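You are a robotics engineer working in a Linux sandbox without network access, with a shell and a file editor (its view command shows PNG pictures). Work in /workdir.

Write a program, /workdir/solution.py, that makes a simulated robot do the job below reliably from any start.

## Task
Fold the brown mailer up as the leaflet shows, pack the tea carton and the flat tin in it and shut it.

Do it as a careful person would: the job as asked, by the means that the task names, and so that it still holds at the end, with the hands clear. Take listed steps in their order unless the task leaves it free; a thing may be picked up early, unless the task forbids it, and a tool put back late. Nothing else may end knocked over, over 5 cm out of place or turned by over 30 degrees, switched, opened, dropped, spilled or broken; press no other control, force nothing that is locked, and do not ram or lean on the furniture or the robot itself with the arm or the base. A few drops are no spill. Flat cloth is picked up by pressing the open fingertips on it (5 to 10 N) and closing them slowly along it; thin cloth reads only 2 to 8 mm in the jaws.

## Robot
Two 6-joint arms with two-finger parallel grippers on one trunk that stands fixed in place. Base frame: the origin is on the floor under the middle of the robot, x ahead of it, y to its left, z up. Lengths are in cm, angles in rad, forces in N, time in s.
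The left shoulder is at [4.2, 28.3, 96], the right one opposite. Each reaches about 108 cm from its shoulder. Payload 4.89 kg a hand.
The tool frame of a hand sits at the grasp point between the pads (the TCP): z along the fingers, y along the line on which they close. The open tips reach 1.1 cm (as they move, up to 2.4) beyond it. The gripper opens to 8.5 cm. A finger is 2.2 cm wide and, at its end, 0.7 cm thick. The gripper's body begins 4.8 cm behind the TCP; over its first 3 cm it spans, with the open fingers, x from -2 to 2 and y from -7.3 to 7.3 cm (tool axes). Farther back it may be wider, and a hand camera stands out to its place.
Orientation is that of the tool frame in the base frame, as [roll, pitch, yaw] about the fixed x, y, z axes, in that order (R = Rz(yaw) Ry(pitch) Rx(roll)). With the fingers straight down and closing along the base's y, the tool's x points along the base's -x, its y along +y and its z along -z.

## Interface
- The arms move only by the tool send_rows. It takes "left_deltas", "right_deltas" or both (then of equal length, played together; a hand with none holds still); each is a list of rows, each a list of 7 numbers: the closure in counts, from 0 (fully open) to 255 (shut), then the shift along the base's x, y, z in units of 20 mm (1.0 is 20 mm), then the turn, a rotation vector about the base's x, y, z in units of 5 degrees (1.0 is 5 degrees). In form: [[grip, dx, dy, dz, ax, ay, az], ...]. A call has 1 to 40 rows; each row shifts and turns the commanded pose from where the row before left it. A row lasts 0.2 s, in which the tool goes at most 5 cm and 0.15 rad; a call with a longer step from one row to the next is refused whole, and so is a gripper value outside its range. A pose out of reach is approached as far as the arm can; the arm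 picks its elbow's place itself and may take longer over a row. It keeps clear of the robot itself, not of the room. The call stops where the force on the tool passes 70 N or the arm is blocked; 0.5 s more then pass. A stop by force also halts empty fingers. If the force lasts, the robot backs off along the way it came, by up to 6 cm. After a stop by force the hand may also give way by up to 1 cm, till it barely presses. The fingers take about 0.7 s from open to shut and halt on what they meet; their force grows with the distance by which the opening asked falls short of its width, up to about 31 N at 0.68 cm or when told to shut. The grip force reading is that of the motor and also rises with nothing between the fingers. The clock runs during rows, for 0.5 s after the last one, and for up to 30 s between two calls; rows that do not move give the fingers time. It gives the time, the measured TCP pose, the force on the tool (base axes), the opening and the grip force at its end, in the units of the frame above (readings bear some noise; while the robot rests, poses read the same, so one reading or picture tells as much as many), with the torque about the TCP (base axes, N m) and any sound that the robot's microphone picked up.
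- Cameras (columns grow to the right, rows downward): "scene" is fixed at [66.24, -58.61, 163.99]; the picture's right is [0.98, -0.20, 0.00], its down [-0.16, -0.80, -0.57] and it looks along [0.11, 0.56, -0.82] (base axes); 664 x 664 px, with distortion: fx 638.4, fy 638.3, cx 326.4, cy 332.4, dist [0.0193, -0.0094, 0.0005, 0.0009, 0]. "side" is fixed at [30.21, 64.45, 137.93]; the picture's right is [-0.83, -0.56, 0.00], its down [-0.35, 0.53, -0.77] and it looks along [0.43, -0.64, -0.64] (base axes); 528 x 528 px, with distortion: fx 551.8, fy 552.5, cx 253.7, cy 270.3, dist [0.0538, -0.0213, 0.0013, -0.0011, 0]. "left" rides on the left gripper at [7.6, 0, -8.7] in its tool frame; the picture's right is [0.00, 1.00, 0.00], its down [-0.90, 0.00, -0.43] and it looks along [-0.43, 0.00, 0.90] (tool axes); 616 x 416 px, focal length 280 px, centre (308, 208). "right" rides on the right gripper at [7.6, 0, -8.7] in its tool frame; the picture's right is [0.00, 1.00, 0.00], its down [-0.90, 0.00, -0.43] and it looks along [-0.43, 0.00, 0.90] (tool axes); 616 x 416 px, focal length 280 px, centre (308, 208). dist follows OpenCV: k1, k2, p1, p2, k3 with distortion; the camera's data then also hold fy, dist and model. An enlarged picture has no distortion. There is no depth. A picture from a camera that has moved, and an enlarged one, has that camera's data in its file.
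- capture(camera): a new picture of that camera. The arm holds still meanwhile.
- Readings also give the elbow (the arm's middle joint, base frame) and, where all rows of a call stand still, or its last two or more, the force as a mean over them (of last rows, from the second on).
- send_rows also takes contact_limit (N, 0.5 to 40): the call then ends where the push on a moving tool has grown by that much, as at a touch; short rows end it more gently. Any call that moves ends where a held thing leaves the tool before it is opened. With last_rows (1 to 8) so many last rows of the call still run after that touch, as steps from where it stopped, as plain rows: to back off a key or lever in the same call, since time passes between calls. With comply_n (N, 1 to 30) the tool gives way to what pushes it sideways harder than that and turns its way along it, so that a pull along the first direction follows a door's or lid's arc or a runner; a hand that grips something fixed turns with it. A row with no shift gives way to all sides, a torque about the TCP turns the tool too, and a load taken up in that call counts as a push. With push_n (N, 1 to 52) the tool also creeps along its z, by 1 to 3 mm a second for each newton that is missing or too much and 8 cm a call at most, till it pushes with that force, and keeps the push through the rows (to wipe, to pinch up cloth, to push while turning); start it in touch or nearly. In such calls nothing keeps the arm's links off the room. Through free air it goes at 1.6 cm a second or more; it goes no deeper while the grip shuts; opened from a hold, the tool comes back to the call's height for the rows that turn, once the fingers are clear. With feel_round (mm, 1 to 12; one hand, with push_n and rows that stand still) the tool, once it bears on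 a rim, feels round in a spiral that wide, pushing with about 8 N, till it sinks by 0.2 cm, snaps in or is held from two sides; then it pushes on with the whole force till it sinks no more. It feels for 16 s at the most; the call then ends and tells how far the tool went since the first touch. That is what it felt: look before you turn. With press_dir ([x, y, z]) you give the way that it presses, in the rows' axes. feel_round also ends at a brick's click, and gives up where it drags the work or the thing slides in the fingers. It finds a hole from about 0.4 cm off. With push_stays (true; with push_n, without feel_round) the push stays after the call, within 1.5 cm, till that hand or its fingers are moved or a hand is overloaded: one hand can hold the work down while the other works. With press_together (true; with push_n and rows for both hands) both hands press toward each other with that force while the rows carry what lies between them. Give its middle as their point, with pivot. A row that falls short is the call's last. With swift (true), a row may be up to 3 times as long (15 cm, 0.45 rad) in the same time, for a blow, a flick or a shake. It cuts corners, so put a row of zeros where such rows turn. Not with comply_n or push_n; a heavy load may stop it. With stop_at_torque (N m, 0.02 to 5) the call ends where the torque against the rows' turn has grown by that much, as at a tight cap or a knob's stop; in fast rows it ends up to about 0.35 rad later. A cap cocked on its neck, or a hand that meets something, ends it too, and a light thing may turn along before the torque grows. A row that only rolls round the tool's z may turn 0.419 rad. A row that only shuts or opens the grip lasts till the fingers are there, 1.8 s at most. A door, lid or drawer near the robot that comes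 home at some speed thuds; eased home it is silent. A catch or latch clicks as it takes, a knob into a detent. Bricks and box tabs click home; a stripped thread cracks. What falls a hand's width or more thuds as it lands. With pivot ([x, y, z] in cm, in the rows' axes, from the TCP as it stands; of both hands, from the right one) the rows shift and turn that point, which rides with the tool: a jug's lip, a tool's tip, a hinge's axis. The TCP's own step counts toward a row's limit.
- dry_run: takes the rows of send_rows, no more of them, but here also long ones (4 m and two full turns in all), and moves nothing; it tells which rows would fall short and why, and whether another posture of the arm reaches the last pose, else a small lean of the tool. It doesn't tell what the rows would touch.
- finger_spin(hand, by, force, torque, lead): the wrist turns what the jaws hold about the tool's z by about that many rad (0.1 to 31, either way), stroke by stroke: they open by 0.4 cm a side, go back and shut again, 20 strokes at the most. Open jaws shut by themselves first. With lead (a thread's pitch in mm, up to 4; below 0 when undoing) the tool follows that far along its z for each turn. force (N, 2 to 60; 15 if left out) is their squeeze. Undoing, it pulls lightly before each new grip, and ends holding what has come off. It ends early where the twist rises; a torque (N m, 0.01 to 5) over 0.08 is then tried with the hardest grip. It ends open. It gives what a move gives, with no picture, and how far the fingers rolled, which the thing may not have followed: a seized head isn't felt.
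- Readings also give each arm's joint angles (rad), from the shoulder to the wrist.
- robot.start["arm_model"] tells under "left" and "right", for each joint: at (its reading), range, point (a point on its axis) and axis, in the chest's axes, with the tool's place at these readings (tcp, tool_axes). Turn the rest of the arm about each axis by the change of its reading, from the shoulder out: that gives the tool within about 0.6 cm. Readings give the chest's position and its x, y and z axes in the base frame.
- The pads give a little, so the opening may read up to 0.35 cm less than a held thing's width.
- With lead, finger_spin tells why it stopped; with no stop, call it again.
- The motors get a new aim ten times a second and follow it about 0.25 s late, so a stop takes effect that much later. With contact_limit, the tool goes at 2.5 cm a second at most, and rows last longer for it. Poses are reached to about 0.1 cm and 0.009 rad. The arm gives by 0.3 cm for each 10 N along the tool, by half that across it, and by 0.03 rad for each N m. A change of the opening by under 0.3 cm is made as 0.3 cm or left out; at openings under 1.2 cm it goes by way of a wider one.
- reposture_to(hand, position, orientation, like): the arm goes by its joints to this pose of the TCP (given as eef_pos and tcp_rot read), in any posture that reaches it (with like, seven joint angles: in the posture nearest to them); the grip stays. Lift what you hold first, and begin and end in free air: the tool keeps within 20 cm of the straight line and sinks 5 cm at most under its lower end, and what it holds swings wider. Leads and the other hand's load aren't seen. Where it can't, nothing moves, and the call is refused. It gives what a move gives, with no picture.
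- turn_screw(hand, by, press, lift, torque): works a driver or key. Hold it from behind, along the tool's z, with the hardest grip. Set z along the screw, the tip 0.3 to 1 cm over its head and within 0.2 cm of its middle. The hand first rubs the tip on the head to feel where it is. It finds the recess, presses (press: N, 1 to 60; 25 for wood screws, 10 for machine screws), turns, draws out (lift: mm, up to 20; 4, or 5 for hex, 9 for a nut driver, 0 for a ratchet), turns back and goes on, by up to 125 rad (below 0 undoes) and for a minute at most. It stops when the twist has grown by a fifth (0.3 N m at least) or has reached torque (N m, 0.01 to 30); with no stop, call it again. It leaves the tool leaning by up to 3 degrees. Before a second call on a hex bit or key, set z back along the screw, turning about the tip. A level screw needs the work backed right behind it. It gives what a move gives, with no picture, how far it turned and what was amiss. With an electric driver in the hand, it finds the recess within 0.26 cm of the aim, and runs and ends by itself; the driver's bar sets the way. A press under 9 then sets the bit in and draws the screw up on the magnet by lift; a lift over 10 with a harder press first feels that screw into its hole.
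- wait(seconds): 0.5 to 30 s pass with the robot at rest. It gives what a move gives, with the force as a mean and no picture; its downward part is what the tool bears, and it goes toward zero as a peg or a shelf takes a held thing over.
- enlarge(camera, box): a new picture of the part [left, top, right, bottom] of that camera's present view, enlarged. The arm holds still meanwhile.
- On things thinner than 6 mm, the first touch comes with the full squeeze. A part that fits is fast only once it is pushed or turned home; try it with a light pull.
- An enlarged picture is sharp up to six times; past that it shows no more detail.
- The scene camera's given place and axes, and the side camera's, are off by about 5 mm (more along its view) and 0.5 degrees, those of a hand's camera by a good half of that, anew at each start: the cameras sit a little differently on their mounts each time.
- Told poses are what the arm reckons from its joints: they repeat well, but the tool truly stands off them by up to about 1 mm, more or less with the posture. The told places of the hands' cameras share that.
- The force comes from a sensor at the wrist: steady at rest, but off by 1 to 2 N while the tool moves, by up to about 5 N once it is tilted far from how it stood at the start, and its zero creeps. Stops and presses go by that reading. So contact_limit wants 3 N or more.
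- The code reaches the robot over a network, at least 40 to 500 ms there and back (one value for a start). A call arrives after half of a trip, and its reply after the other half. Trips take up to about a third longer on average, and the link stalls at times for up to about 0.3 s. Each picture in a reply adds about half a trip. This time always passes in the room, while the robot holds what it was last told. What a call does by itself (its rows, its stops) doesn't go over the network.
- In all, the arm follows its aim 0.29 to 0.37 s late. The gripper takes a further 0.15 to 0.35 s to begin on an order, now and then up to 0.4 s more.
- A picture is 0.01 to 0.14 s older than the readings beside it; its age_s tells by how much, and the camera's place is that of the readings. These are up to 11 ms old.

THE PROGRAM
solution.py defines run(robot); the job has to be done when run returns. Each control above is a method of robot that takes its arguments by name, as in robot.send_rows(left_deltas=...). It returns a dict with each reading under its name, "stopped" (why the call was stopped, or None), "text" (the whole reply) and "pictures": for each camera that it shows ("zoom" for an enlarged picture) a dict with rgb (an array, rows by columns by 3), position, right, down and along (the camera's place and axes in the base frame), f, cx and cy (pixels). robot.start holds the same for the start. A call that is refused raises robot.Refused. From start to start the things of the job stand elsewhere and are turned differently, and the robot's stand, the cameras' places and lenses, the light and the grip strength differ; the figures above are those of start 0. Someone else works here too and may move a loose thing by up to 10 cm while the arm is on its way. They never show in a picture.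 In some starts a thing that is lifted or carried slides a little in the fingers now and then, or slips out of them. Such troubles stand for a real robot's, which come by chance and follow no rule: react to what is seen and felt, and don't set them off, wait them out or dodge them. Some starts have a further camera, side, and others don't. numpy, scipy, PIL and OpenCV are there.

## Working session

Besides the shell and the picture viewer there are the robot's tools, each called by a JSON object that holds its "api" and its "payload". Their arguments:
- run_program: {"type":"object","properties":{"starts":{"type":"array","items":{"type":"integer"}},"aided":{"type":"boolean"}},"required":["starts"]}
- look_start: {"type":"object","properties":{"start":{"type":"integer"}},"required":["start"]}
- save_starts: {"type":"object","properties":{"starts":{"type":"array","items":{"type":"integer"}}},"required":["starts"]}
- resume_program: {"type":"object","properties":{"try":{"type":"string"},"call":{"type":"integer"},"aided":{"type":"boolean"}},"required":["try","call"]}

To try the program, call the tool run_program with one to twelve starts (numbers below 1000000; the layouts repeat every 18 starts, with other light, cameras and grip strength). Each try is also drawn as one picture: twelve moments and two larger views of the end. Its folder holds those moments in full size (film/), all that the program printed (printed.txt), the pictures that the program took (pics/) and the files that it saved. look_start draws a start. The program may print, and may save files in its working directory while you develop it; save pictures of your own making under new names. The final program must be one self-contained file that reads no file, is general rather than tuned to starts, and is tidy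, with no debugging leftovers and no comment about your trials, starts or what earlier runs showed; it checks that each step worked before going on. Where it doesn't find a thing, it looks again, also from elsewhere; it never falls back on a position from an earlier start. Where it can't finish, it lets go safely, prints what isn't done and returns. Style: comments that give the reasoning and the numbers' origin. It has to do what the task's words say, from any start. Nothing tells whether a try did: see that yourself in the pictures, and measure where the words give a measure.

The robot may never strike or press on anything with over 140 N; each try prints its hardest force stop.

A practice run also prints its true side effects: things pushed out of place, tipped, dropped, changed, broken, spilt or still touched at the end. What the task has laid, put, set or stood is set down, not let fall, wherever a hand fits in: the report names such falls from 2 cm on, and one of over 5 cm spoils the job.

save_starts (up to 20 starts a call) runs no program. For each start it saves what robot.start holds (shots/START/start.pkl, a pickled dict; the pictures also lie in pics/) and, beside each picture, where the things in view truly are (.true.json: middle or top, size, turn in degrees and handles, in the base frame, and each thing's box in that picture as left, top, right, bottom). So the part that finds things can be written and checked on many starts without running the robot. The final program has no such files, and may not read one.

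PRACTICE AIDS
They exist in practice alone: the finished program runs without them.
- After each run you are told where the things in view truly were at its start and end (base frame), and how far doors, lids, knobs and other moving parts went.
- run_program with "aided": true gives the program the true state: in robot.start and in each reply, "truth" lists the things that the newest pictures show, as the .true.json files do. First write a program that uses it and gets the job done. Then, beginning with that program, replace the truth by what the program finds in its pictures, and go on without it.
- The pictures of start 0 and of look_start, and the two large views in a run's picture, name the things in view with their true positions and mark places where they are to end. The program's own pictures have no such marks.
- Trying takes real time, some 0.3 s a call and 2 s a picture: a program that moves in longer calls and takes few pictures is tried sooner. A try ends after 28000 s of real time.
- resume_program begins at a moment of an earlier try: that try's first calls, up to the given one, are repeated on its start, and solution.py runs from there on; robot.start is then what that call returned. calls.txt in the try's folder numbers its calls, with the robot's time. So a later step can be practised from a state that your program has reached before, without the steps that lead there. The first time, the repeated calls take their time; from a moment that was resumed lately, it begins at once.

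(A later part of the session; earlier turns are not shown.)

```bash
cd /workdir; cat src/p3_vision.py; cat dev/build.sh
```

```text
# ----------------------------------------------------------------------------------------- vision

# Card and table are about equally bright, but the card is redder: log(red / green) is 0.05 higher
# on its inner face and 0.1 on its outer one, in light and in shade.
REDDER = 0.05
HALO = 0.45               # the dark cut edge makes the card look wider by so many pixels
FOUND = 0.55              # share of the outline that has to be seen; a good fit has 0.75 to 0.95
STANDING = ('front wall', 'back wall', 'lid')     # these shift a little when others are folded


def edge_spots():
    """Spots along all edges of the flat blank: their panel's number, place and outward direction."""
    spots = []
    for number, panel in enumerate(PANELS.values()):
        for a, b in zip(panel.outline, np.roll(panel.outline, -1, 0)):
            count = int(np.linalg.norm(b - a) / 0.7)
            spots += [(number, a + (b - a) * (i + 0.5) / count, np.cross(unit(b - a), Z)) for i in range(count)]
    return map(np.array, zip(*spots))


def slabs():
    """Each panel as planes (normal, offset) that bound it: inner face, outer face, cut edges."""
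    planes = np.zeros((len(PANELS), 12, 4))
    planes[:, 0], planes[:, 1:] = (*Z, 2 * SKIN), (*-Z, 0)
    for row, panel in zip(planes, PANELS.values()):
        normals = np.cross(unit(np.roll(panel.outline, -1, 0) - panel.outline), Z)
        row[2:2 + len(normals)] = np.c_[normals, np.sum(normals * panel.outline, 1)]
    return planes


SPOT_PANEL, SPOT_PLACE, SPOT_OUT = edge_spots()
SLABS = slabs()


def folded(state):
    """Rotation and shift that take each panel from the flat blank to its place in the base frame."""
    placed = {None: (rot(Z, state['yaw']), np.array([state['x'], state['y'], state['z']]))}
    for name, panel in PANELS.items():
        R, shift = placed[panel.parent]
        turn = rot(panel.axis, state[name])
        placed[name] = R @ turn, shift + R @ (panel.pivot - turn @ panel.pivot)
    return tuple(map(np.array, zip(*(placed[name] for name in PANELS))))


def spots_at(state, places, panels):
    R, shift = folded(state)
    return np.einsum('nij,nj->ni', R[panels], places) + shift[panels]


def first_hit(state, eye, rays, points=0):
    """The panel that each ray meets first (-1 for none), and a point's height over the face met."""
    R, shift = folded(state)
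    normals = np.einsum('pij,pkj->pki', R, SLABS[..., :3])
    room = SLABS[..., 3] - np.einsum('pki,pi->pk', normals, eye - shift)
    rate = np.einsum('ni,pki->npk', rays, normals, optimize=True) + 1e-9
    depth = room / rate
    entry = np.where(rate < 0, depth, 0)
    near = entry.max(2)
    near[near >= np.where(rate > 0, depth, np.inf).min(2)] = np.inf
    panel, rows = near.argmin(1), np.arange(len(rays))
    face = entry[rows, panel].argmax(1)
    height = np.sum(normals[panel, face] * (points - eye), 1) - room[panel, face]
    return np.where(np.isfinite(near.min(1)), panel, -1), height


class Picture:
    """A camera's picture; mount holds the camera's true shift and turn from its told place."""

    def __init__(self, data, mount):
        self.told = np.array(data['position']), np.array([data['right'], data['down'], data['along']])
        self.f, self.centre, self.mount = data['f'], np.array([data['cx'], data['cy']]) - 0.5, mount
        rgb = cv2.GaussianBlur(data['rgb'].astype(np.float32), (0, 0), 0.7)
        red, green, blue = np.log(rgb + 2).transpose(2, 0, 1)
        self.redness, self.brownness, self.light = red - green, red - blue, red
        # The grippers are black, and so is what lies beyond the picture's border.
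        lit = cv2.GaussianBlur(rgb.max(2), (0, 0), 1.5) > 40
        self.usable = cv2.erode(lit.astype(np.float32), np.ones((5, 5)), borderValue=0)

    def camera(self):
        eye, axes = self.told
        return eye + self.mount[:3] @ axes, Rotation.from_rotvec(self.mount[3:], degrees=True).as_matrix() @ axes

    def project(self, points):
        eye, axes = self.camera()
        seen = (points - eye) @ axes.T
        return self.centre + self.f * seen[..., :2] / np.maximum(seen[..., 2:], 1)

    def rays(self, pixels):
        return unit(np.c_[(pixels - self.centre) / self.f, np.ones(len(pixels))] @ self.camera()[1])


def sample(image, pixels):
    return map_coordinates(image, [pixels[..., 1], pixels[..., 0]], order=1)


class Edges:
    """The edges of the mailer that a picture should show, and the steps in colour across them."""

    def __init__(self, picture, state, whole=False):
        panel, place, out = SPOT_PANEL, SPOT_PLACE, SPOT_OUT
        pixel, ahead, beyond, above = (picture.project(spots_at(state, place + 0.1 * d, panel))
                                       for d in (0, np.cross(Z, out), out, Z))
        along = unit(ahead - pixel)
        normal = along[:, ::-1] * (1, -1)
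        normal *= np.sign(np.sum((beyond - pixel) * normal, 1))[:, None]
        # Of the two faces' edges it is the outermost one that makes the outline.
        place = place + SKIN * np.outer(np.sign(np.sum((above - pixel) * normal, 1)), Z)
        points = spots_at(state, place, panel)
        pixel, eye = picture.project(points), picture.camera()[0]
        keep = first_hit(state, eye, picture.rays(pixel - 0.7 * normal))[0] == panel
        free = np.ones(len(panel), bool)          # only table or room behind the edge
        for distance in (0.7, 3):
            other, height = first_hit(state, eye, picture.rays(pixel + distance * normal), points)
            free &= other < 0
            keep &= (other < 0) | (height > 0.8)
        if not whole:
            keep &= sample(picture.usable, pixel) > 0.99
        if keep.any() and not whole:                            # the other arm is grey, white or blue
            brown = sample(picture.brownness, pixel - 2 * normal)
            keep &= brown > np.median(brown[keep]) - 0.25
        self.picture = picture
        self.panel, self.place, self.pixel, self.normal, self.along, self.free = (
            a[keep] for a in (panel, place, pixel, normal, along, free))

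    def strength(self, reach):
        """Offsets across the edges in pixels, and how well each looks like the edge (1 is well)."""
        offsets = np.arange(-reach - 5, reach + 5.1, 0.5)
        grid = (self.pixel[:, None, None] + (offsets + HALO)[:, None, None] * self.normal[:, None, None]
                + np.arange(-2, 3)[:, None] * self.along[:, None, None])
        red, light = (-9 * gaussian_filter1d(sample(image, grid).mean(2), 2.5, order=1)[:, 10:-10]
                      for image in (self.picture.redness, self.picture.light))
        # Card in front of card differs mostly in brightness, either way round.
        return offsets[10:-10], np.where(self.free[:, None], red / REDDER, np.hypot(red / REDDER, light / 0.3))

    def found(self, reach):
        """Each edge's likeliest offset and its weight."""
        offsets, strength = self.strength(reach)
        peak = (strength[:, 1:-1] > strength[:, :-2]) & (strength[:, 1:-1] >= strength[:, 2:])
        best = 1 + np.argmax(peak * np.minimum(strength[:, 1:-1], 1.2) * np.exp(-0.5 * (offsets[1:-1] / reach) ** 2), 1)
        a, b, c = (strength[np.arange(len(best)), best + k] for k in (-1, 0, 1))
        good = (b > a) & (b >= c) & (b > 0.25)
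        offset = offsets[best] + 0.25 * (a - c) / np.where(good, a - 2 * b + c, np.inf)
        return offset, good * np.minimum(b, 1) * np.where(self.free, 1, 0.3)

    def pairs(self, state, gap):
        """Points just inside and just outside the outline, as the camera sees it."""
        points = spots_at(state, self.place, self.panel)
        across = self.normal @ self.picture.camera()[1][:2]
        return np.array([points - gap * across, points + gap * across])[:, self.free]

    def shift(self, state):
        """How far the edges move across themselves in another state."""
        return np.sum((self.picture.project(spots_at(state, self.place, self.panel)) - self.pixel) * self.normal, 1)


def fit(pictures, state, unknowns, reaches=(7, 4, 3)):
    """Fits the model's edges to the pictures' and returns the share of its outline that is found.

    unknowns lists (container, key, spread): what may change, and by about how much.
    """
    def values():
        return np.array([box[key] for box, key, _ in unknowns])

    start, spread = values(), np.array([s for _, _, s in unknowns])
    for reach in reaches:
        edges = [Edges(picture, state) for picture in pictures]
        offset, weight = map(np.concatenate, zip(*(e.found(reach) for e in edges)))
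        columns = []
        for box, key, s in unknowns:
            box[key] += 0.01 * s
            columns.append(np.concatenate([e.shift(state) for e in edges]) / 0.01)
            box[key] -= 0.01 * s
        J, step = np.array(columns).T, np.zeros(len(unknowns))
        for scale in np.geomspace(reach, 0.8, 8):
            # Neighbouring spots share their errors, so each counts as a fifth of a reading to a pixel.
            w = 0.2 * weight / (1 + ((offset - J @ step) / scale) ** 2) ** 2
            step = np.linalg.solve(J.T * w @ J + np.eye(len(step)), J.T * w @ offset + (start - values()) / spread)
        for (box, key, s), change in zip(unknowns, step):
            box[key] += change * s
    free = np.concatenate([e.free for e in edges])
    return np.sum(free & (weight > 0) & (np.abs(offset - J @ step) < 1.5)) / max(free.sum(), 60)


def support(pictures, state):
    """Grows with each of the model's edges that the pictures show, and falls with each they lack."""
    total = 0
    for picture in pictures:
        edges = Edges(picture, state)
        strength = np.clip(edges.strength(1)[1].max(1, initial=0), 0, 1)
        total += np.sum(np.where(edges.free, strength - 0.4, 0.5 * (strength - 0.5)))
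    return total


def scan(pictures, state, name, low, high):
    """Sets a fold to the angle that the pictures bear out best; in doubt it stays where it is."""
    start = state[name]
    tips = [spots_at({**state, name: a}, SPOT_PLACE, SPOT_PANEL) for a in (start, start + 1)]
    step = 0.4 / np.linalg.norm(tips[1] - tips[0], axis=1).max()
    angles = start + step * np.arange(np.floor((low - start) / step), np.ceil((high - start) / step) + 1)
    state[name] = max(angles, key=lambda a: support(pictures, {**state, name: a}) - min(3, abs(a - start) / 4))


def search(pictures, state, reach, turn):
    """Tries all places within reach (cm) and turn (degrees) for a redder inside of the outline."""
    step = max(reach / 30, 0.4)
    line = np.arange(-reach, reach + 0.01, step)
    shifts = np.stack(np.meshgrid(line, line, [0]), -1).reshape(-1, 1, 3)
    origin = np.array([state['x'], state['y'], state['z']])
    turns = np.arange(-turn, turn + 0.01, 3 * step)
    score = np.zeros((len(turns), len(shifts)))
    for picture in pictures:
        edges = Edges(picture, state, whole=True)
        pairs = edges.pairs(state, step + 0.3)[:, ::3] - origin
        red = cv2.GaussianBlur(picture.redness, (0, 0), 1.5)
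        red = np.pad(np.where(picture.usable > 0, red, np.nan), 1, constant_values=np.nan)
        for row, angle in zip(score, turns):
            pixels = picture.project(pairs[:, None] @ rot(Z, angle).T + origin + shifts)
            column, line = np.clip(pixels + 1.5, 0, np.array(red.shape[::-1]) - 1).astype(int).transpose(3, 0, 1, 2)
            inside, outside = red[line, column]
            row += np.nansum(np.clip((inside - outside) / REDDER, -1, 1), 1)
    i, j = np.unravel_index(score.argmax(), score.shape)
    state.update(x=origin[0] + shifts[j, 0, 0], y=origin[1] + shifts[j, 0, 1], yaw=state['yaw'] + turns[i])


def coloured(picture, good):
    """The pixels in a good's colour, with its white print filled in."""
    # log(red * blue / green ** 2) is about -0.08 for wood and card, -1.5 for the tea, 1.5 for the tin.
    # The darker a pixel, the more of that may be grain.
    mask = good.hue * (2 * picture.redness - picture.brownness + 0.08) > 0.2 + 6 * np.exp(-picture.light)
    return cv2.morphologyEx(cv2.medianBlur(mask.astype(np.uint8), 3), cv2.MORPH_CLOSE, np.ones((5, 5)))


def on_level(picture, pixels, z):
    eye, rays = picture.camera()[0], picture.rays(pixels)
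    return eye + rays * (z - eye[2]) / np.minimum(rays[:, 2:], -0.01)


def block(good, place, margin=0):
    """The corners of a level good whose underside's middle and turn are (x, y, z, yaw)."""
    cube = np.array(list(product((-0.5, 0.5), (-0.5, 0.5), (0, 1))))
    return cube * (good.size + 2 * margin * (U + V)) @ rot(Z, place[3]).T + place[:3]


def is_at(picture, good, place):
    """Whether a good's colour shows at a place and does not stick out of it. Glare may hide a part."""
    mask = coloured(picture, good)
    corners = (picture.project(block(good, place, margin)).round().astype(np.int32) for margin in (0, 0.8))
    inside, near = (cv2.fillConvexPoly(np.zeros_like(mask), cv2.convexHull(c), 1) > 0 for c in corners)
    patches = cv2.connectedComponents(mask)[1]
    own = np.isin(patches, patches[inside & (mask > 0)])
    return np.sum(own & inside) > 0.1 * inside.sum() + 30 * np.sum(own & ~near)


def find_good(picture, good, z, held=False):
    """Place (x, y, z, yaw) of a level good with its underside at z, or near z if held; or None.

    Each patch of its colour is compared with the outline of such a block, by how far both reach in
    24 directions. That tells it from other things of that colour.
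    """
    length, width, height = good.size
    directions = np.array([(cos(a), sin(a)) for a in range(0, 360, 15)]).T
    eye, axes = picture.camera()
    least, place = 0.25, None                     # the true good fits to about 0.1
    for patch in cv2.findContours(coloured(picture, good), cv2.RETR_EXTERNAL, cv2.CHAIN_APPROX_SIMPLE)[0]:
        patch = patch[:, 0]
        top = on_level(picture, patch, z + height)
        middle, (a, b), yaw = cv2.minAreaRect(top[:, :2].astype(np.float32))
        depth = (top.mean(0) - eye) @ axes[2]
        if depth > 55 or not 0.6 < a * b / length / width < 2.5:
            continue

        def misfit(q):
            outline = picture.project(block(good, q))
            miss = (outline @ directions).max(0) - (patch @ directions).max(0) - 0.8      # blur rounds it off
            return np.append(miss * depth / picture.f, (q[2] - z) * (0.1 if held else 10))

        best = least_squares(misfit, [*middle, z, yaw + 90 * (a < b)], loss='soft_l1', f_scale=0.15)
        if np.abs(best.fun).mean() < least:
            least, place = np.abs(best.fun).mean(), best.x
    return place


class Eyes:
    """Takes the pictures and keeps what they tell of the mailer and the goods."""

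    def __init__(self, robot):
        self.robot = robot
        self.state = dict.fromkeys([*PLACE, 'z', *PANELS], 0.0)
        self.mounts = {hand: np.zeros(6) for hand in HAND.values()}
        self.goods = {}

    def take(self, hand):
        return Picture(self.robot.capture(camera=hand)['pictures'][hand], self.mounts[hand])

    def place(self):
        return [(self.state, key, spread) for key, spread in zip(PLACE, (0.5, 0.5, 1.5))]

    def find_blank(self, pictures):
        """Finds the flat blank anywhere in view, and roughly how high the table is."""
        search(pictures, self.state, 24, 60)
        unknowns = [(self.state, key, 3) for key in (*PLACE, 'z')]
        return fit(pictures, self.state, unknowns, (10, 7, 4, 3)) > FOUND

    def calibrate(self, pictures):
        """Finds how the cameras sit, some 0.3 cm and degrees off their told places."""
        search(pictures[:2], self.state, 12, 24)
        fit(pictures, self.state, self.place())
        unknowns = [(mount, i, 0.3) for mount in self.mounts.values() for i in range(6)]
        return fit(pictures, self.state, self.place() + unknowns, (7, 4, 3, 3)) > FOUND

    def track(self, pictures, expected):
        """Finds the mailer near its last place and measures the folds expected at given angles."""
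        state, before = self.state, dict(self.state)
        state.update(expected)

        def unknowns():                           # a fold that is locked square stays so
            folds = [name for name in PANELS if name in expected or name in STANDING and state['back wall']]
            return self.place() + [(state, name, 5 if name in expected else 2) for name in folds if state[name] != 90]

        if fit(pictures, state, unknowns(), (7, 4)) < FOUND:      # someone may have moved it
            near = dict(state)
            state.update(expected)
            search(pictures, state, 12, 24)
            fit(pictures, state, unknowns(), (7, 4))
            state.update(max(near, dict(state), key=lambda s: support(pictures, s)))
        for name in PANELS:
            if name in expected:
                low, high = sorted((before[name], expected[name]))
                scan(pictures, state, name, low - 15, high + 20)
                if expected[name] == 90 and abs(state[name] - 90) < 15:
                    state[name] = 90
        self.share = fit(pictures, state, unknowns(), (4, 3))
        if self.share > FOUND:
            return True
        state.update(before)
        return False

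    def find_goods(self, picture):
        """Notes the goods that lie on the table in full view, and returns them."""
        places = {good: find_good(picture, good, self.state['z']) for good in (TEA, TIN)}
        found = {good: place for good, place in places.items() if place is not None}
        self.goods.update(found)
        return found

    def is_packed(self, pictures, good):
        """Whether a good shows through the tray's opening, and nowhere around it."""
        s = self.state
        spots = np.vstack([on_level(picture, np.argwhere(coloured(picture, good))[:, ::-1], s['z'] + RIM)
                           for picture in pictures])
        u, v, _ = np.abs((spots - (s['x'], s['y'], 0)) @ rot(Z, s['yaw'])).T
        beyond = np.maximum(u - HALF_DEPTH, v - HALF_WIDTH)
        return np.sum(beyond < 0) > 200 + 10 * np.sum((beyond > 0.5) & (beyond < 3))
#!/bin/bash
cd /workdir/src
if [ "$1" = final ]; then
python - <<'PY'
import re
s='\n\n'.join(open(f).read().rstrip('\n')+'\n' for f in ('p1_arms.py','p2_model.py','p3_vision.py','p4_job.py'))
s=s.replace("    def mark(self, tag):\n        pass\n\n","")
s=re.sub(r"(?m)^ *self\.mark\(.*\)\n","",s)
s=s.replace("        self.share = fit(pictures, state, unknowns(), (4, 3))\n        if self.share > FOUND:","        if fit(pictures, state, unknowns(), (4, 3)) > FOUND:")
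assert 'self.share' not in s and 'self.mark' not in s
open('/workdir/solution.py','w').write(s)
PY
else
cat p1_arms.py p2_model.py p3_vision.py p4_job.py shim_log.py shim_run.py $2 > /workdir/solution.py
fi
python -c "import ast;ast.parse(open('/workdir/solution.py').read())"
```

{"api": "run_program", "payload": {"starts": [1012,1013,1014,1015,1016,1017,2031,3047,4111,5230,6389,7402]}}

```text
start 1012: the program ran to its end; ended at 825 s after 328 calls; force stops 0; side effects: none; picture: runs/035_start1012/film.png
truly, at the start (base frame, cm): brown mailer middle [54.2, 1.5, 74.1], turned -108.0 degrees; tea carton middle [56.0, 32.1, 75.0], turned -52.0 degrees; brown mailer inside top [54.5, 1.4, 74.3], turned -108.0 degrees; flat tin middle [56.4, -32.9, 74.9], turned -126.0 degrees; brown mailer right lid wing middle [67.4, -13.6, 74.1], turned to 0.0 degrees (shut 90.0, open 0.0); brown mailer right back ear middle [58.8, -11.8, 74.1], turned to 0.0 degrees (shut 90.0, open 0.0); green t-shirt middle [76.7, 55.2, 77.7], its own corners (two of the hem, then the upper outer ends) [[75.7, 46.9, 74.2], [73.9, 55.9, 74.2], [86.8, 56.9, 74.1], [69.2, 49.5, 74.1]], the middle of its top edge [83.6, 64.0, 74.7], 17% lying open; brown mailer right inner wall middle [48.2, -16.7, 74.1], turned to 0.0 degrees (shut 90.0, open 0.0); brown mailer right wall top middle [49.3, -13.5, 74.1], turned to 0.0 degrees (shut 90.0, open 0.0); brown mailer right outer wall middle [50.4, -10.2, 74.1], turned to -0.0 degrees (shut 90.0, open 0.0); brown mailer lid middle [70.6, -3.9, 74.1], turned to -0.0 degrees (shut 90.0, open 0.0); brown mailer left inner wall middle [60.1, 19.7, 74.1], turned to 0.0 degrees (shut 90.0, open 0.0); brown mailer tuck flap middle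 [78.3, -6.4, 74.1], turned to -0.0 degrees (shut 90.0, open 0.0); brown mailer back wall middle [62.5, -1.2, 74.1], turned to -0.0 degrees (shut 90.0, open 0.0); brown mailer left wall top middle [59.1, 16.4, 74.1], turned to 0.0 degrees (shut 90.0, open 0.0); brown mailer right front ear middle [42.5, -6.5, 74.1], turned to -0.0 degrees (shut 90.0, open 0.0)
truly, at the end (base frame, cm): brown mailer middle [52.9, -1.2, 74.1], turned -90.0 degrees; tea carton middle [53.1, -0.3, 75.3], turned -88.0 degrees; brown mailer inside top [53.3, -1.2, 74.3], turned -90.0 degrees; flat tin middle [53.5, -0.8, 77.2], turned 180.0 degrees; brown mailer right wall top middle [52.9, -10.0, 80.5], turned to 89.9 degrees (shut 90.0, open 0.0); brown mailer right outer wall middle [52.9, -10.3, 77.3], turned to 89.6 degrees (shut 90.0, open 0.0); brown mailer left wall top middle [52.9, 7.6, 80.5], turned to 89.6 degrees (shut 90.0, open 0.0); brown mailer right back ear middle [55.9, -10.0, 77.1], turned to 89.5 degrees (shut 90.0, open 0.0); brown mailer right lid wing middle [53.0, -9.1, 77.9], turned to 90.5 degrees (shut 90.0, open 0.0); brown mailer right inner wall middle [52.9, -9.6, 77.4], turned to 89.4 degrees (shut 90.0, open 0.0); brown mailer right front ear middle [49.7, -9.9, 77.2], turned to 89.5 degrees (shut 90.0, open 0.0); brown mailer left outer wall middle [52.9, 7.9, 77.3], turned to 89.6 degrees (shut 90.0, open 0.0); brown mailer left back ear middle [56.0, 7.6, 77.1], turned to 89.5 degrees (shut 90.0, open 0.0); brown mailer left inner wall middle [52.9, 7.2, 77.4], turned to 89.8 degrees (shut 90.0, open 0.0); brown mailer left lid wing middle [53.1, 6.7, 77.9], turned to 91.6 degrees (shut 90.0, open 0.0); brown mailer left front ear middle [49.8, 7.6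, 77.2], turned to 89.5 degrees (shut 90.0, open 0.0)
truly, parts that move: brown mailer right lid wing turns from 90 (shut) to 0 (open) degrees: 0 at the start, 0 to 159 on the way, 90.5 at the end; brown mailer right back ear turns from 90 (shut) to 0 (open) degrees: 0 at the start, -30.4 to 150.4 on the way, 89.5 at the end; brown mailer right inner wall turns from 90 (shut) to 0 (open) degrees: 0 at the start, 0 to 109.9 on the way, 89.4 at the end; brown mailer right wall top turns from 90 (shut) to 0 (open) degrees: 0 at the start, -0.5 to 99.2 on the way, 89.9 at the end; brown mailer right outer wall turns from 90 (shut) to 0 (open) degrees: -0 at the start, -0.3 to 90.4 on the way, 89.6 at the end; brown mailer lid turns from 90 (shut) to 0 (open) degrees: -0 at the start, -4.7 to 91.3 on the way, 91.3 at the end; brown mailer left inner wall turns from 90 (shut) to 0 (open) degrees: 0 at the start, 0 to 109.8 on the way, 89.8 at the end; brown mailer tuck flap turns from 90 (shut) to 0 (open) degrees: -0 at the start, -0 to 112.6 on the way, 88.3 at the end
lay_tin: the jaws are empty
The mailer is folded, packed and shut.

start 1013: the program ran to its end; ended at 717 s after 306 calls; force stops 0; side effects: none; picture: runs/035_start1013/film.png
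truly, at the start (base frame, cm): brown mailer middle [37.6, -0.9, 74.1], turned -61.0 degrees; tea carton middle [37.8, 32.9, 75.0], turned 33.0 degrees; brown mailer inside top [38.0, -0.7, 74.3], turned -61.0 degrees; flat tin middle [42.1, -40.8, 74.9], turned 17.0 degrees; mailer leaflet middle [79.1, 1.4, 87.3], turned -84.0 degrees; brown mailer tuck flap middle [60.0, 11.2, 74.1], turned to -0.0 degrees (shut 90.0, open 0.0); brown mailer lid middle [52.8, 7.3, 74.1], turned to -0.0 degrees (shut 90.0, open 0.0); brown mailer left lid wing middle [47.9, 16.3, 74.1], turned to 0.0 degrees (shut 90.0, open 0.0); brown mailer right lid wing middle [57.7, -1.7, 74.1], turned to 0.0 degrees (shut 90.0, open 0.0); brown mailer back wall middle [45.3, 3.2, 74.1], turned to -0.0 degrees (shut 90.0, open 0.0); brown mailer left back ear middle [39.8, 13.0, 74.1], turned to 0.0 degrees (shut 90.0, open 0.0); brown mailer right inner wall middle [46.8, -17.8, 74.1], turned to 0.0 degrees (shut 90.0, open 0.0); brown mailer right back ear middle [50.5, -6.7, 74.1], turned to 0.0 degrees (shut 90.0, open 0.0); green t-shirt middle [61.7, 50.3, 77.7], its own corners (two of the hem, then the upper outer ends) [[60.7, 41.9, 74.2], [58.9, 51.0, 74.2], [71.8, 51.9, 74.1], [54.2, 44.5, 74.1]], the middle of its top edge [68.6, 59.1, 74.7], 17% lying open; brown mailer right wall top middle [45.1, -14.8, 74.1], turned to 0.0 degrees (shut 90.0, open 0.0); brown mailer right outer wall middle [43.5, -11.7, 74.1], turned to -0.0 degrees (shut 90.0, open 0.0)
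truly, at the end (base frame, cm): brown mailer middle [46.7, 0.0, 74.1], turned -89.0 degrees; tea carton middle [46.8, 0.9, 75.3], turned 94.0 degrees; brown mailer inside top [47.1, 0.0, 74.3], turned -89.0 degrees; flat tin middle [47.3, 0.1, 77.2], turned 2.0 degrees; brown mailer right wall top middle [46.9, -8.8, 80.5], turned to 87.6 degrees (shut 90.0, open 0.0); brown mailer left wall top middle [46.5, 8.8, 80.4], turned to 92.0 degrees (shut 90.0, open 0.0); green t-shirt middle [61.7, 50.3, 77.7], its own corners (two of the hem, then the upper outer ends) [[60.7, 41.9, 74.2], [58.9, 51.0, 74.2], [71.8, 51.9, 74.1], [54.2, 44.5, 74.1]], the middle of its top edge [68.6, 59.1, 74.7], 17% lying open; brown mailer right outer wall middle [46.9, -9.1, 77.3], turned to 89.6 degrees (shut 90.0, open 0.0); brown mailer left outer wall middle [46.5, 9.1, 77.3], turned to 89.6 degrees (shut 90.0, open 0.0); brown mailer right back ear middle [49.9, -8.7, 77.1], turned to 89.5 degrees (shut 90.0, open 0.0); brown mailer left back ear middle [49.5, 8.8, 77.1], turned to 89.5 degrees (shut 90.0, open 0.0); brown mailer right inner wall middle [46.9, -8.4, 77.4], turned to 91.7 degrees (shut 90.0, open 0.0); brown mailer right lid wing middle [47.0, -7.9, 77.9], turned to 91.2 degrees (shut 90.0, open 0.0); brown mailer left lid wing middle [46.6, 7.9, 77.9], turned to 90.5 degrees (shut 90.0, open 0.0); brown mailer left inner wall middle [46.5, 8.4, 77.3], turned to 87.3 degrees (shut 90.0, open 0.0); brown mailer right front ear middle [43.8, -8.8, 77.2], turned to 89.5 degrees (shut 90.0, open 0.0)
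truly, parts that move: brown mailer tuck flap turns from 90 (shut) to 0 (open) degrees: -0 at the start, -0 to 107.8 on the way, 88.3 at the end; brown mailer lid turns from 90 (shut) to 0 (open) degrees: -0 at the start, -2.5 to 91.3 on the way, 91.3 at the end; brown mailer left lid wing turns from 90 (shut) to 0 (open) degrees: 0 at the start, 0 to 156.5 on the way, 90.5 at the end; brown mailer right lid wing turns from 90 (shut) to 0 (open) degrees: 0 at the start, 0 to 158.3 on the way, 91.2 at the end; brown mailer back wall turns from 90 (shut) to 0 (open) degrees: -0 at the start, -0 to 152 on the way, 91.2 at the end; brown mailer left back ear turns from 90 (shut) to 0 (open) degrees: 0 at the start, -43.2 to 150.4 on the way, 89.5 at the end; brown mailer right inner wall turns from 90 (shut) to 0 (open) degrees: 0 at the start, 0 to 109.5 on the way, 91.7 at the end; brown mailer right back ear turns from 90 (shut) to 0 (open) degrees: 0 at the start, -43.2 to 151 on the way, 89.5 at the end
The mailer is folded, packed and shut.

start 1014: the program ran to its end; ended at 709 s after 305 calls; force stops 0; side effects: none; picture: runs/035_start1014/film.png
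truly, at the start (base frame, cm): brown mailer middle [55.0, -3.1, 74.1], turned -74.0 degrees; tea carton middle [54.0, 31.9, 75.0], turned -70.0 degrees; brown mailer inside top [55.4, -3.0, 74.3], turned -74.0 degrees; flat tin middle [55.7, -34.0, 74.9], turned 18.0 degrees; brown mailer left back ear middle [60.1, 10.0, 74.1], turned to 0.0 degrees (shut 90.0, open 0.0); brown mailer left lid wing middle [68.7, 11.5, 74.1], turned to 0.0 degrees (shut 90.0, open 0.0); brown mailer left inner wall middle [49.7, 15.3, 74.1], turned to 0.0 degrees (shut 90.0, open 0.0); brown mailer left wall top middle [50.6, 12.0, 74.1], turned to 0.0 degrees (shut 90.0, open 0.0); brown mailer right inner wall middle [60.3, -21.5, 74.1], turned to 0.0 degrees (shut 90.0, open 0.0); brown mailer left outer wall middle [51.6, 8.6, 74.1], turned to -0.0 degrees (shut 90.0, open 0.0); brown mailer right wall top middle [59.4, -18.2, 74.1], turned to 0.0 degrees (shut 90.0, open 0.0); brown mailer right outer wall middle [58.4, -14.9, 74.1], turned to -0.0 degrees (shut 90.0, open 0.0); brown mailer back wall middle [63.4, -0.7, 74.1], turned to -0.0 degrees (shut 90.0, open 0.0); brown mailer right front ear middle [49.9, -16.3, 74.1], turned to -0.0 degrees (shut 90.0, open 0.0); brown mailer lid middle [71.6, 1.7, 74.1], turned to -0.0 degrees (shut 90.0, open 0.0); brown mailer left front ear middle [43.6, 5.2, 74.1], turned to -0.0 degrees (shut 90.0, open 0.0)
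truly, at the end (base frame, cm): brown mailer middle [53.5, -0.7, 74.1], turned -87.0 degrees; tea carton middle [53.5, -0.1, 75.3], turned -86.0 degrees; brown mailer inside top [53.9, -0.7, 74.3], turned -87.0 degrees; flat tin middle [54.3, -0.5, 77.2], turned 3.0 degrees; brown mailer right wall top middle [53.9, -9.5, 80.5], turned to 90.1 degrees (shut 90.0, open 0.0); brown mailer left wall top middle [53.0, 8.0, 80.5], turned to 87.8 degrees (shut 90.0, open 0.0); brown mailer right outer wall middle [53.9, -9.8, 77.3], turned to 89.6 degrees (shut 90.0, open 0.0); brown mailer right back ear middle [56.9, -9.3, 77.1], turned to 89.5 degrees (shut 90.0, open 0.0); brown mailer right lid wing middle [54.0, -8.7, 77.9], turned to 89.2 degrees (shut 90.0, open 0.0); brown mailer right inner wall middle [53.9, -9.1, 77.4], turned to 89.2 degrees (shut 90.0, open 0.0); brown mailer right front ear middle [50.8, -9.6, 77.2], turned to 89.5 degrees (shut 90.0, open 0.0); brown mailer left back ear middle [56.1, 8.2, 77.1], turned to 89.5 degrees (shut 90.0, open 0.0); brown mailer left outer wall middle [53.0, 8.4, 77.3], turned to 89.6 degrees (shut 90.0, open 0.0); brown mailer left inner wall middle [53.0, 7.6, 77.4], turned to 91.5 degrees (shut 90.0, open 0.0); brown mailer left lid wing middle [53.2, 7.2, 77.9], turned to 90.9 degrees (shut 90.0, open 0.0); brown mailer left front ear middle [49.9, 7.9, 77.2], turned to 89.5 degrees (shut 90.0, open 0.0)
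truly, parts that move: brown mailer left back ear turns from 90 (shut) to 0 (open) degrees: 0 at the start, -35.8 to 148.1 on the way, 89.5 at the end; brown mailer left lid wing turns from 90 (shut) to 0 (open) degrees: 0 at the start, 0 to 157.8 on the way, 90.9 at the end; brown mailer left inner wall turns from 90 (shut) to 0 (open) degrees: 0 at the start, 0 to 109.4 on the way, 91.5 at the end; brown mailer left wall top turns from 90 (shut) to 0 (open) degrees: 0 at the start, -0.5 to 99.2 on the way, 87.8 at the end; brown mailer right inner wall turns from 90 (shut) to 0 (open) degrees: 0 at the start, 0 to 108.5 on the way, 89.2 at the end; brown mailer left outer wall turns from 90 (shut) to 0 (open) degrees: -0 at the start, -0 to 90.3 on the way, 89.6 at the end; brown mailer right wall top turns from 90 (shut) to 0 (open) degrees: 0 at the start, -0.4 to 99.1 on the way, 90.1 at the end; brown mailer right outer wall turns from 90 (shut) to 0 (open) degrees: -0 at the start, -0 to 90.3 on the way, 89.6 at the end
The mailer is folded, packed and shut.

start 1015: the program ran to its end; ended at 748 s after 306 calls; force stops 0; side effects: none; picture: runs/035_start1015/film.png
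truly, at the start (base frame, cm): brown mailer middle [37.8, 2.3, 74.1], turned -123.0 degrees; tea carton middle [41.7, 30.8, 75.0], turned -50.0 degrees; brown mailer inside top [38.2, 2.1, 74.3], turned -123.0 degrees; flat tin middle [39.9, -29.5, 74.9], turned -163.0 degrees; brown mailer tuck flap middle [59.1, -11.7, 74.1], turned to -0.0 degrees (shut 90.0, open 0.0); mailer leaflet middle [80.9, 9.4, 87.3], turned -89.0 degrees; brown mailer left inner wall middle [48.4, 18.3, 74.1], turned to 0.0 degrees (shut 90.0, open 0.0); brown mailer lid middle [52.3, -7.2, 74.1], turned to -0.0 degrees (shut 90.0, open 0.0); brown mailer right lid wing middle [46.7, -15.8, 74.1], turned to 0.0 degrees (shut 90.0, open 0.0); green t-shirt middle [61.7, 60.2, 77.7], its own corners (two of the hem, then the upper outer ends) [[60.7, 51.9, 74.2], [58.9, 60.9, 74.2], [71.8, 61.9, 74.1], [54.2, 54.5, 74.1]], the middle of its top edge [68.6, 69.0, 74.7], 17% lying open; brown mailer left wall top middle [46.5, 15.4, 74.1], turned to 0.0 degrees (shut 90.0, open 0.0); brown mailer left lid wing middle [57.9, 1.4, 74.1], turned to 0.0 degrees (shut 90.0, open 0.0); brown mailer left back ear middle [51.1, 6.9, 74.1], turned to 0.0 degrees (shut 90.0, open 0.0); brown mailer left outer wall middle [44.6, 12.5, 74.1], turned to -0.0 degrees (shut 90.0, open 0.0); brown mailer back wall middle [45.1, -2.5, 74.1], turned to -0.0 degrees (shut 90.0, open 0.0); brown mailer right back ear middle [38.9, -11.8, 74.1], turned to 0.0 degrees (shut 90.0, open 0.0)
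truly, at the end (base frame, cm): brown mailer middle [47.3, -0.2, 74.1], turned -92.0 degrees; tea carton middle [47.7, 0.6, 75.3], turned -90.0 degrees; brown mailer inside top [47.7, -0.2, 74.3], turned -92.0 degrees; flat tin middle [47.7, -0.1, 77.2], turned 179.0 degrees; brown mailer right wall top middle [47.0, -9.0, 80.4], turned to 91.0 degrees (shut 90.0, open 0.0); brown mailer left wall top middle [47.5, 8.6, 80.5], turned to 89.1 degrees (shut 90.0, open 0.0); brown mailer right outer wall middle [47.0, -9.3, 77.3], turned to 89.6 degrees (shut 90.0, open 0.0); brown mailer right back ear middle [50.1, -9.0, 77.1], turned to 89.5 degrees (shut 90.0, open 0.0); brown mailer left outer wall middle [47.5, 8.9, 77.3], turned to 89.6 degrees (shut 90.0, open 0.0); brown mailer left back ear middle [50.5, 8.5, 77.1], turned to 89.5 degrees (shut 90.0, open 0.0); brown mailer right lid wing middle [47.2, -8.1, 77.9], turned to 90.6 degrees (shut 90.0, open 0.0); brown mailer right inner wall middle [47.0, -8.6, 77.3], turned to 88.3 degrees (shut 90.0, open 0.0); brown mailer left inner wall middle [47.5, 8.2, 77.4], turned to 90.3 degrees (shut 90.0, open 0.0); brown mailer left lid wing middle [47.6, 7.7, 77.9], turned to 91.2 degrees (shut 90.0, open 0.0); brown mailer left front ear middle [44.4, 8.7, 77.2], turned to 89.5 degrees (shut 90.0, open 0.0); brown mailer right front ear middle [43.9, -8.9, 77.2], turned to 89.5 degrees (shut 90.0, open 0.0)
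truly, parts that move: brown mailer tuck flap turns from 90 (shut) to 0 (open) degrees: -0 at the start, -0 to 113.9 on the way, 88.2 at the end; brown mailer left inner wall turns from 90 (shut) to 0 (open) degrees: 0 at the start, 0 to 109 on the way, 90.3 at the end; brown mailer lid turns from 90 (shut) to 0 (open) degrees: -0 at the start, -4.7 to 91.4 on the way, 91.3 at the end; brown mailer right lid wing turns from 90 (shut) to 0 (open) degrees: 0 at the start, 0 to 159.3 on the way, 90.6 at the end; brown mailer left wall top turns from 90 (shut) to 0 (open) degrees: 0 at the start, -0.5 to 98.4 on the way, 89.1 at the end; brown mailer left lid wing turns from 90 (shut) to 0 (open) degrees: 0 at the start, 0 to 156.9 on the way, 91.2 at the end; brown mailer left back ear turns from 90 (shut) to 0 (open) degrees: 0 at the start, -32.1 to 153.6 on the way, 89.5 at the end; brown mailer left outer wall turns from 90 (shut) to 0 (open) degrees: -0 at the start, -0 to 90.4 on the way, 89.6 at the end
The mailer is folded, packed and shut.

start 1016: the program ran to its end; ended at 825 s after 352 calls; force stops 0; side effects: none; picture: runs/035_start1016/film.png
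truly, at the start (base frame, cm): brown mailer middle [59.3, -0.6, 74.1], turned -69.0 degrees; tea carton middle [58.1, 31.5, 75.0], turned -64.0 degrees; brown mailer inside top [59.7, -0.4, 74.3], turned -69.0 degrees; flat tin middle [62.0, -36.4, 74.9], turned 155.0 degrees; brown mailer left inner wall middle [52.3, 17.2, 74.1], turned to 0.0 degrees (shut 90.0, open 0.0); brown mailer left wall top middle [53.5, 14.1, 74.1], turned to 0.0 degrees (shut 90.0, open 0.0); brown mailer left outer wall middle [54.8, 10.8, 74.1], turned to -0.0 degrees (shut 90.0, open 0.0); brown mailer left back ear middle [63.2, 13.0, 74.1], turned to 0.0 degrees (shut 90.0, open 0.0); brown mailer left front ear middle [47.2, 6.7, 74.1], turned to -0.0 degrees (shut 90.0, open 0.0); brown mailer right inner wall middle [66.3, -18.4, 74.1], turned to 0.0 degrees (shut 90.0, open 0.0); brown mailer left lid wing middle [71.6, 15.3, 74.1], turned to 0.0 degrees (shut 90.0, open 0.0); brown mailer right wall top middle [65.0, -15.2, 74.1], turned to 0.0 degrees (shut 90.0, open 0.0); brown mailer back wall middle [67.4, 2.6, 74.1], turned to -0.0 degrees (shut 90.0, open 0.0); brown mailer right front ear middle [55.4, -14.1, 74.1], turned to -0.0 degrees (shut 90.0, open 0.0); brown mailer front wall middle [51.2, -3.8, 74.1], turned to 0.0 degrees (shut 90.0, open 0.0); brown mailer right outer wall middle [63.8, -12.0, 74.1], turned to -0.0 degrees (shut 90.0, open 0.0)
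truly, at the end (base frame, cm): brown mailer middle [55.7, -1.3, 74.1], turned -90.0 degrees; tea carton middle [55.6, -0.4, 75.3], turned -88.0 degrees; brown mailer inside top [56.1, -1.3, 74.3], turned -90.0 degrees; brown mailer right wall top middle [55.8, -10.1, 80.5], turned to 88.9 degrees (shut 90.0, open 0.0); brown mailer right outer wall middle [55.8, -10.4, 77.3], turned to 89.6 degrees (shut 90.0, open 0.0); brown mailer right back ear middle [58.8, -10.0, 77.1], turned to 89.5 degrees (shut 90.0, open 0.0); brown mailer left wall top middle [55.7, 7.5, 80.5], turned to 88.6 degrees (shut 90.0, open 0.0); brown mailer right lid wing middle [55.9, -9.2, 77.9], turned to 90.9 degrees (shut 90.0, open 0.0); brown mailer right inner wall middle [55.8, -9.7, 77.4], turned to 90.4 degrees (shut 90.0, open 0.0); brown mailer right front ear middle [52.6, -10.1, 77.2], turned to 89.5 degrees (shut 90.0, open 0.0); brown mailer left outer wall middle [55.7, 7.8, 77.3], turned to 89.6 degrees (shut 90.0, open 0.0); brown mailer left back ear middle [58.7, 7.5, 77.1], turned to 89.5 degrees (shut 90.0, open 0.0); brown mailer left inner wall middle [55.7, 7.1, 77.4], turned to 90.7 degrees (shut 90.0, open 0.0); brown mailer left lid wing middle [55.8, 6.6, 77.9], turned to 91.9 degrees (shut 90.0, open 0.0); brown mailer left front ear middle [52.6, 7.5, 77.2], turned to 89.5 degrees (shut 90.0, open 0.0); brown mailer lid middle [55.8, -1.3, 80.2], turned to 91.5 degrees (shut 90.0, open 0.0)
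truly, parts that move: brown mailer left inner wall turns from 90 (shut) to 0 (open) degrees: 0 at the start, 0 to 109 on the way, 90.7 at the end; brown mailer left wall top turns from 90 (shut) to 0 (open) degrees: 0 at the start, -0.4 to 99.2 on the way, 88.6 at the end; brown mailer left outer wall turns from 90 (shut) to 0 (open) degrees: -0 at the start, -0.5 to 90.1 on the way, 89.6 at the end; brown mailer left back ear turns from 90 (shut) to 0 (open) degrees: 0 at the start, -33.3 to 150.6 on the way, 89.5 at the end; brown mailer left front ear turns from 90 (shut) to 0 (open) degrees: -0 at the start, -40.6 to 145 on the way, 89.5 at the end; brown mailer right inner wall turns from 90 (shut) to 0 (open) degrees: 0 at the start, 0 to 108.4 on the way, 90.4 at the end; brown mailer left lid wing turns from 90 (shut) to 0 (open) degrees: 0 at the start, 0 to 157.9 on the way, 91.9 at the end; brown mailer right wall top turns from 90 (shut) to 0 (open) degrees: 0 at the start, -0.5 to 99.1 on the way, 88.9 at the end
lay_tin: the jaws are empty
lay_tin: the jaws are empty
The mailer is folded, packed and shut.

start 1017: the program ran to its end; ended at 758 s after 305 calls; force stops 0; side effects: none; picture: runs/035_start1017/film.png
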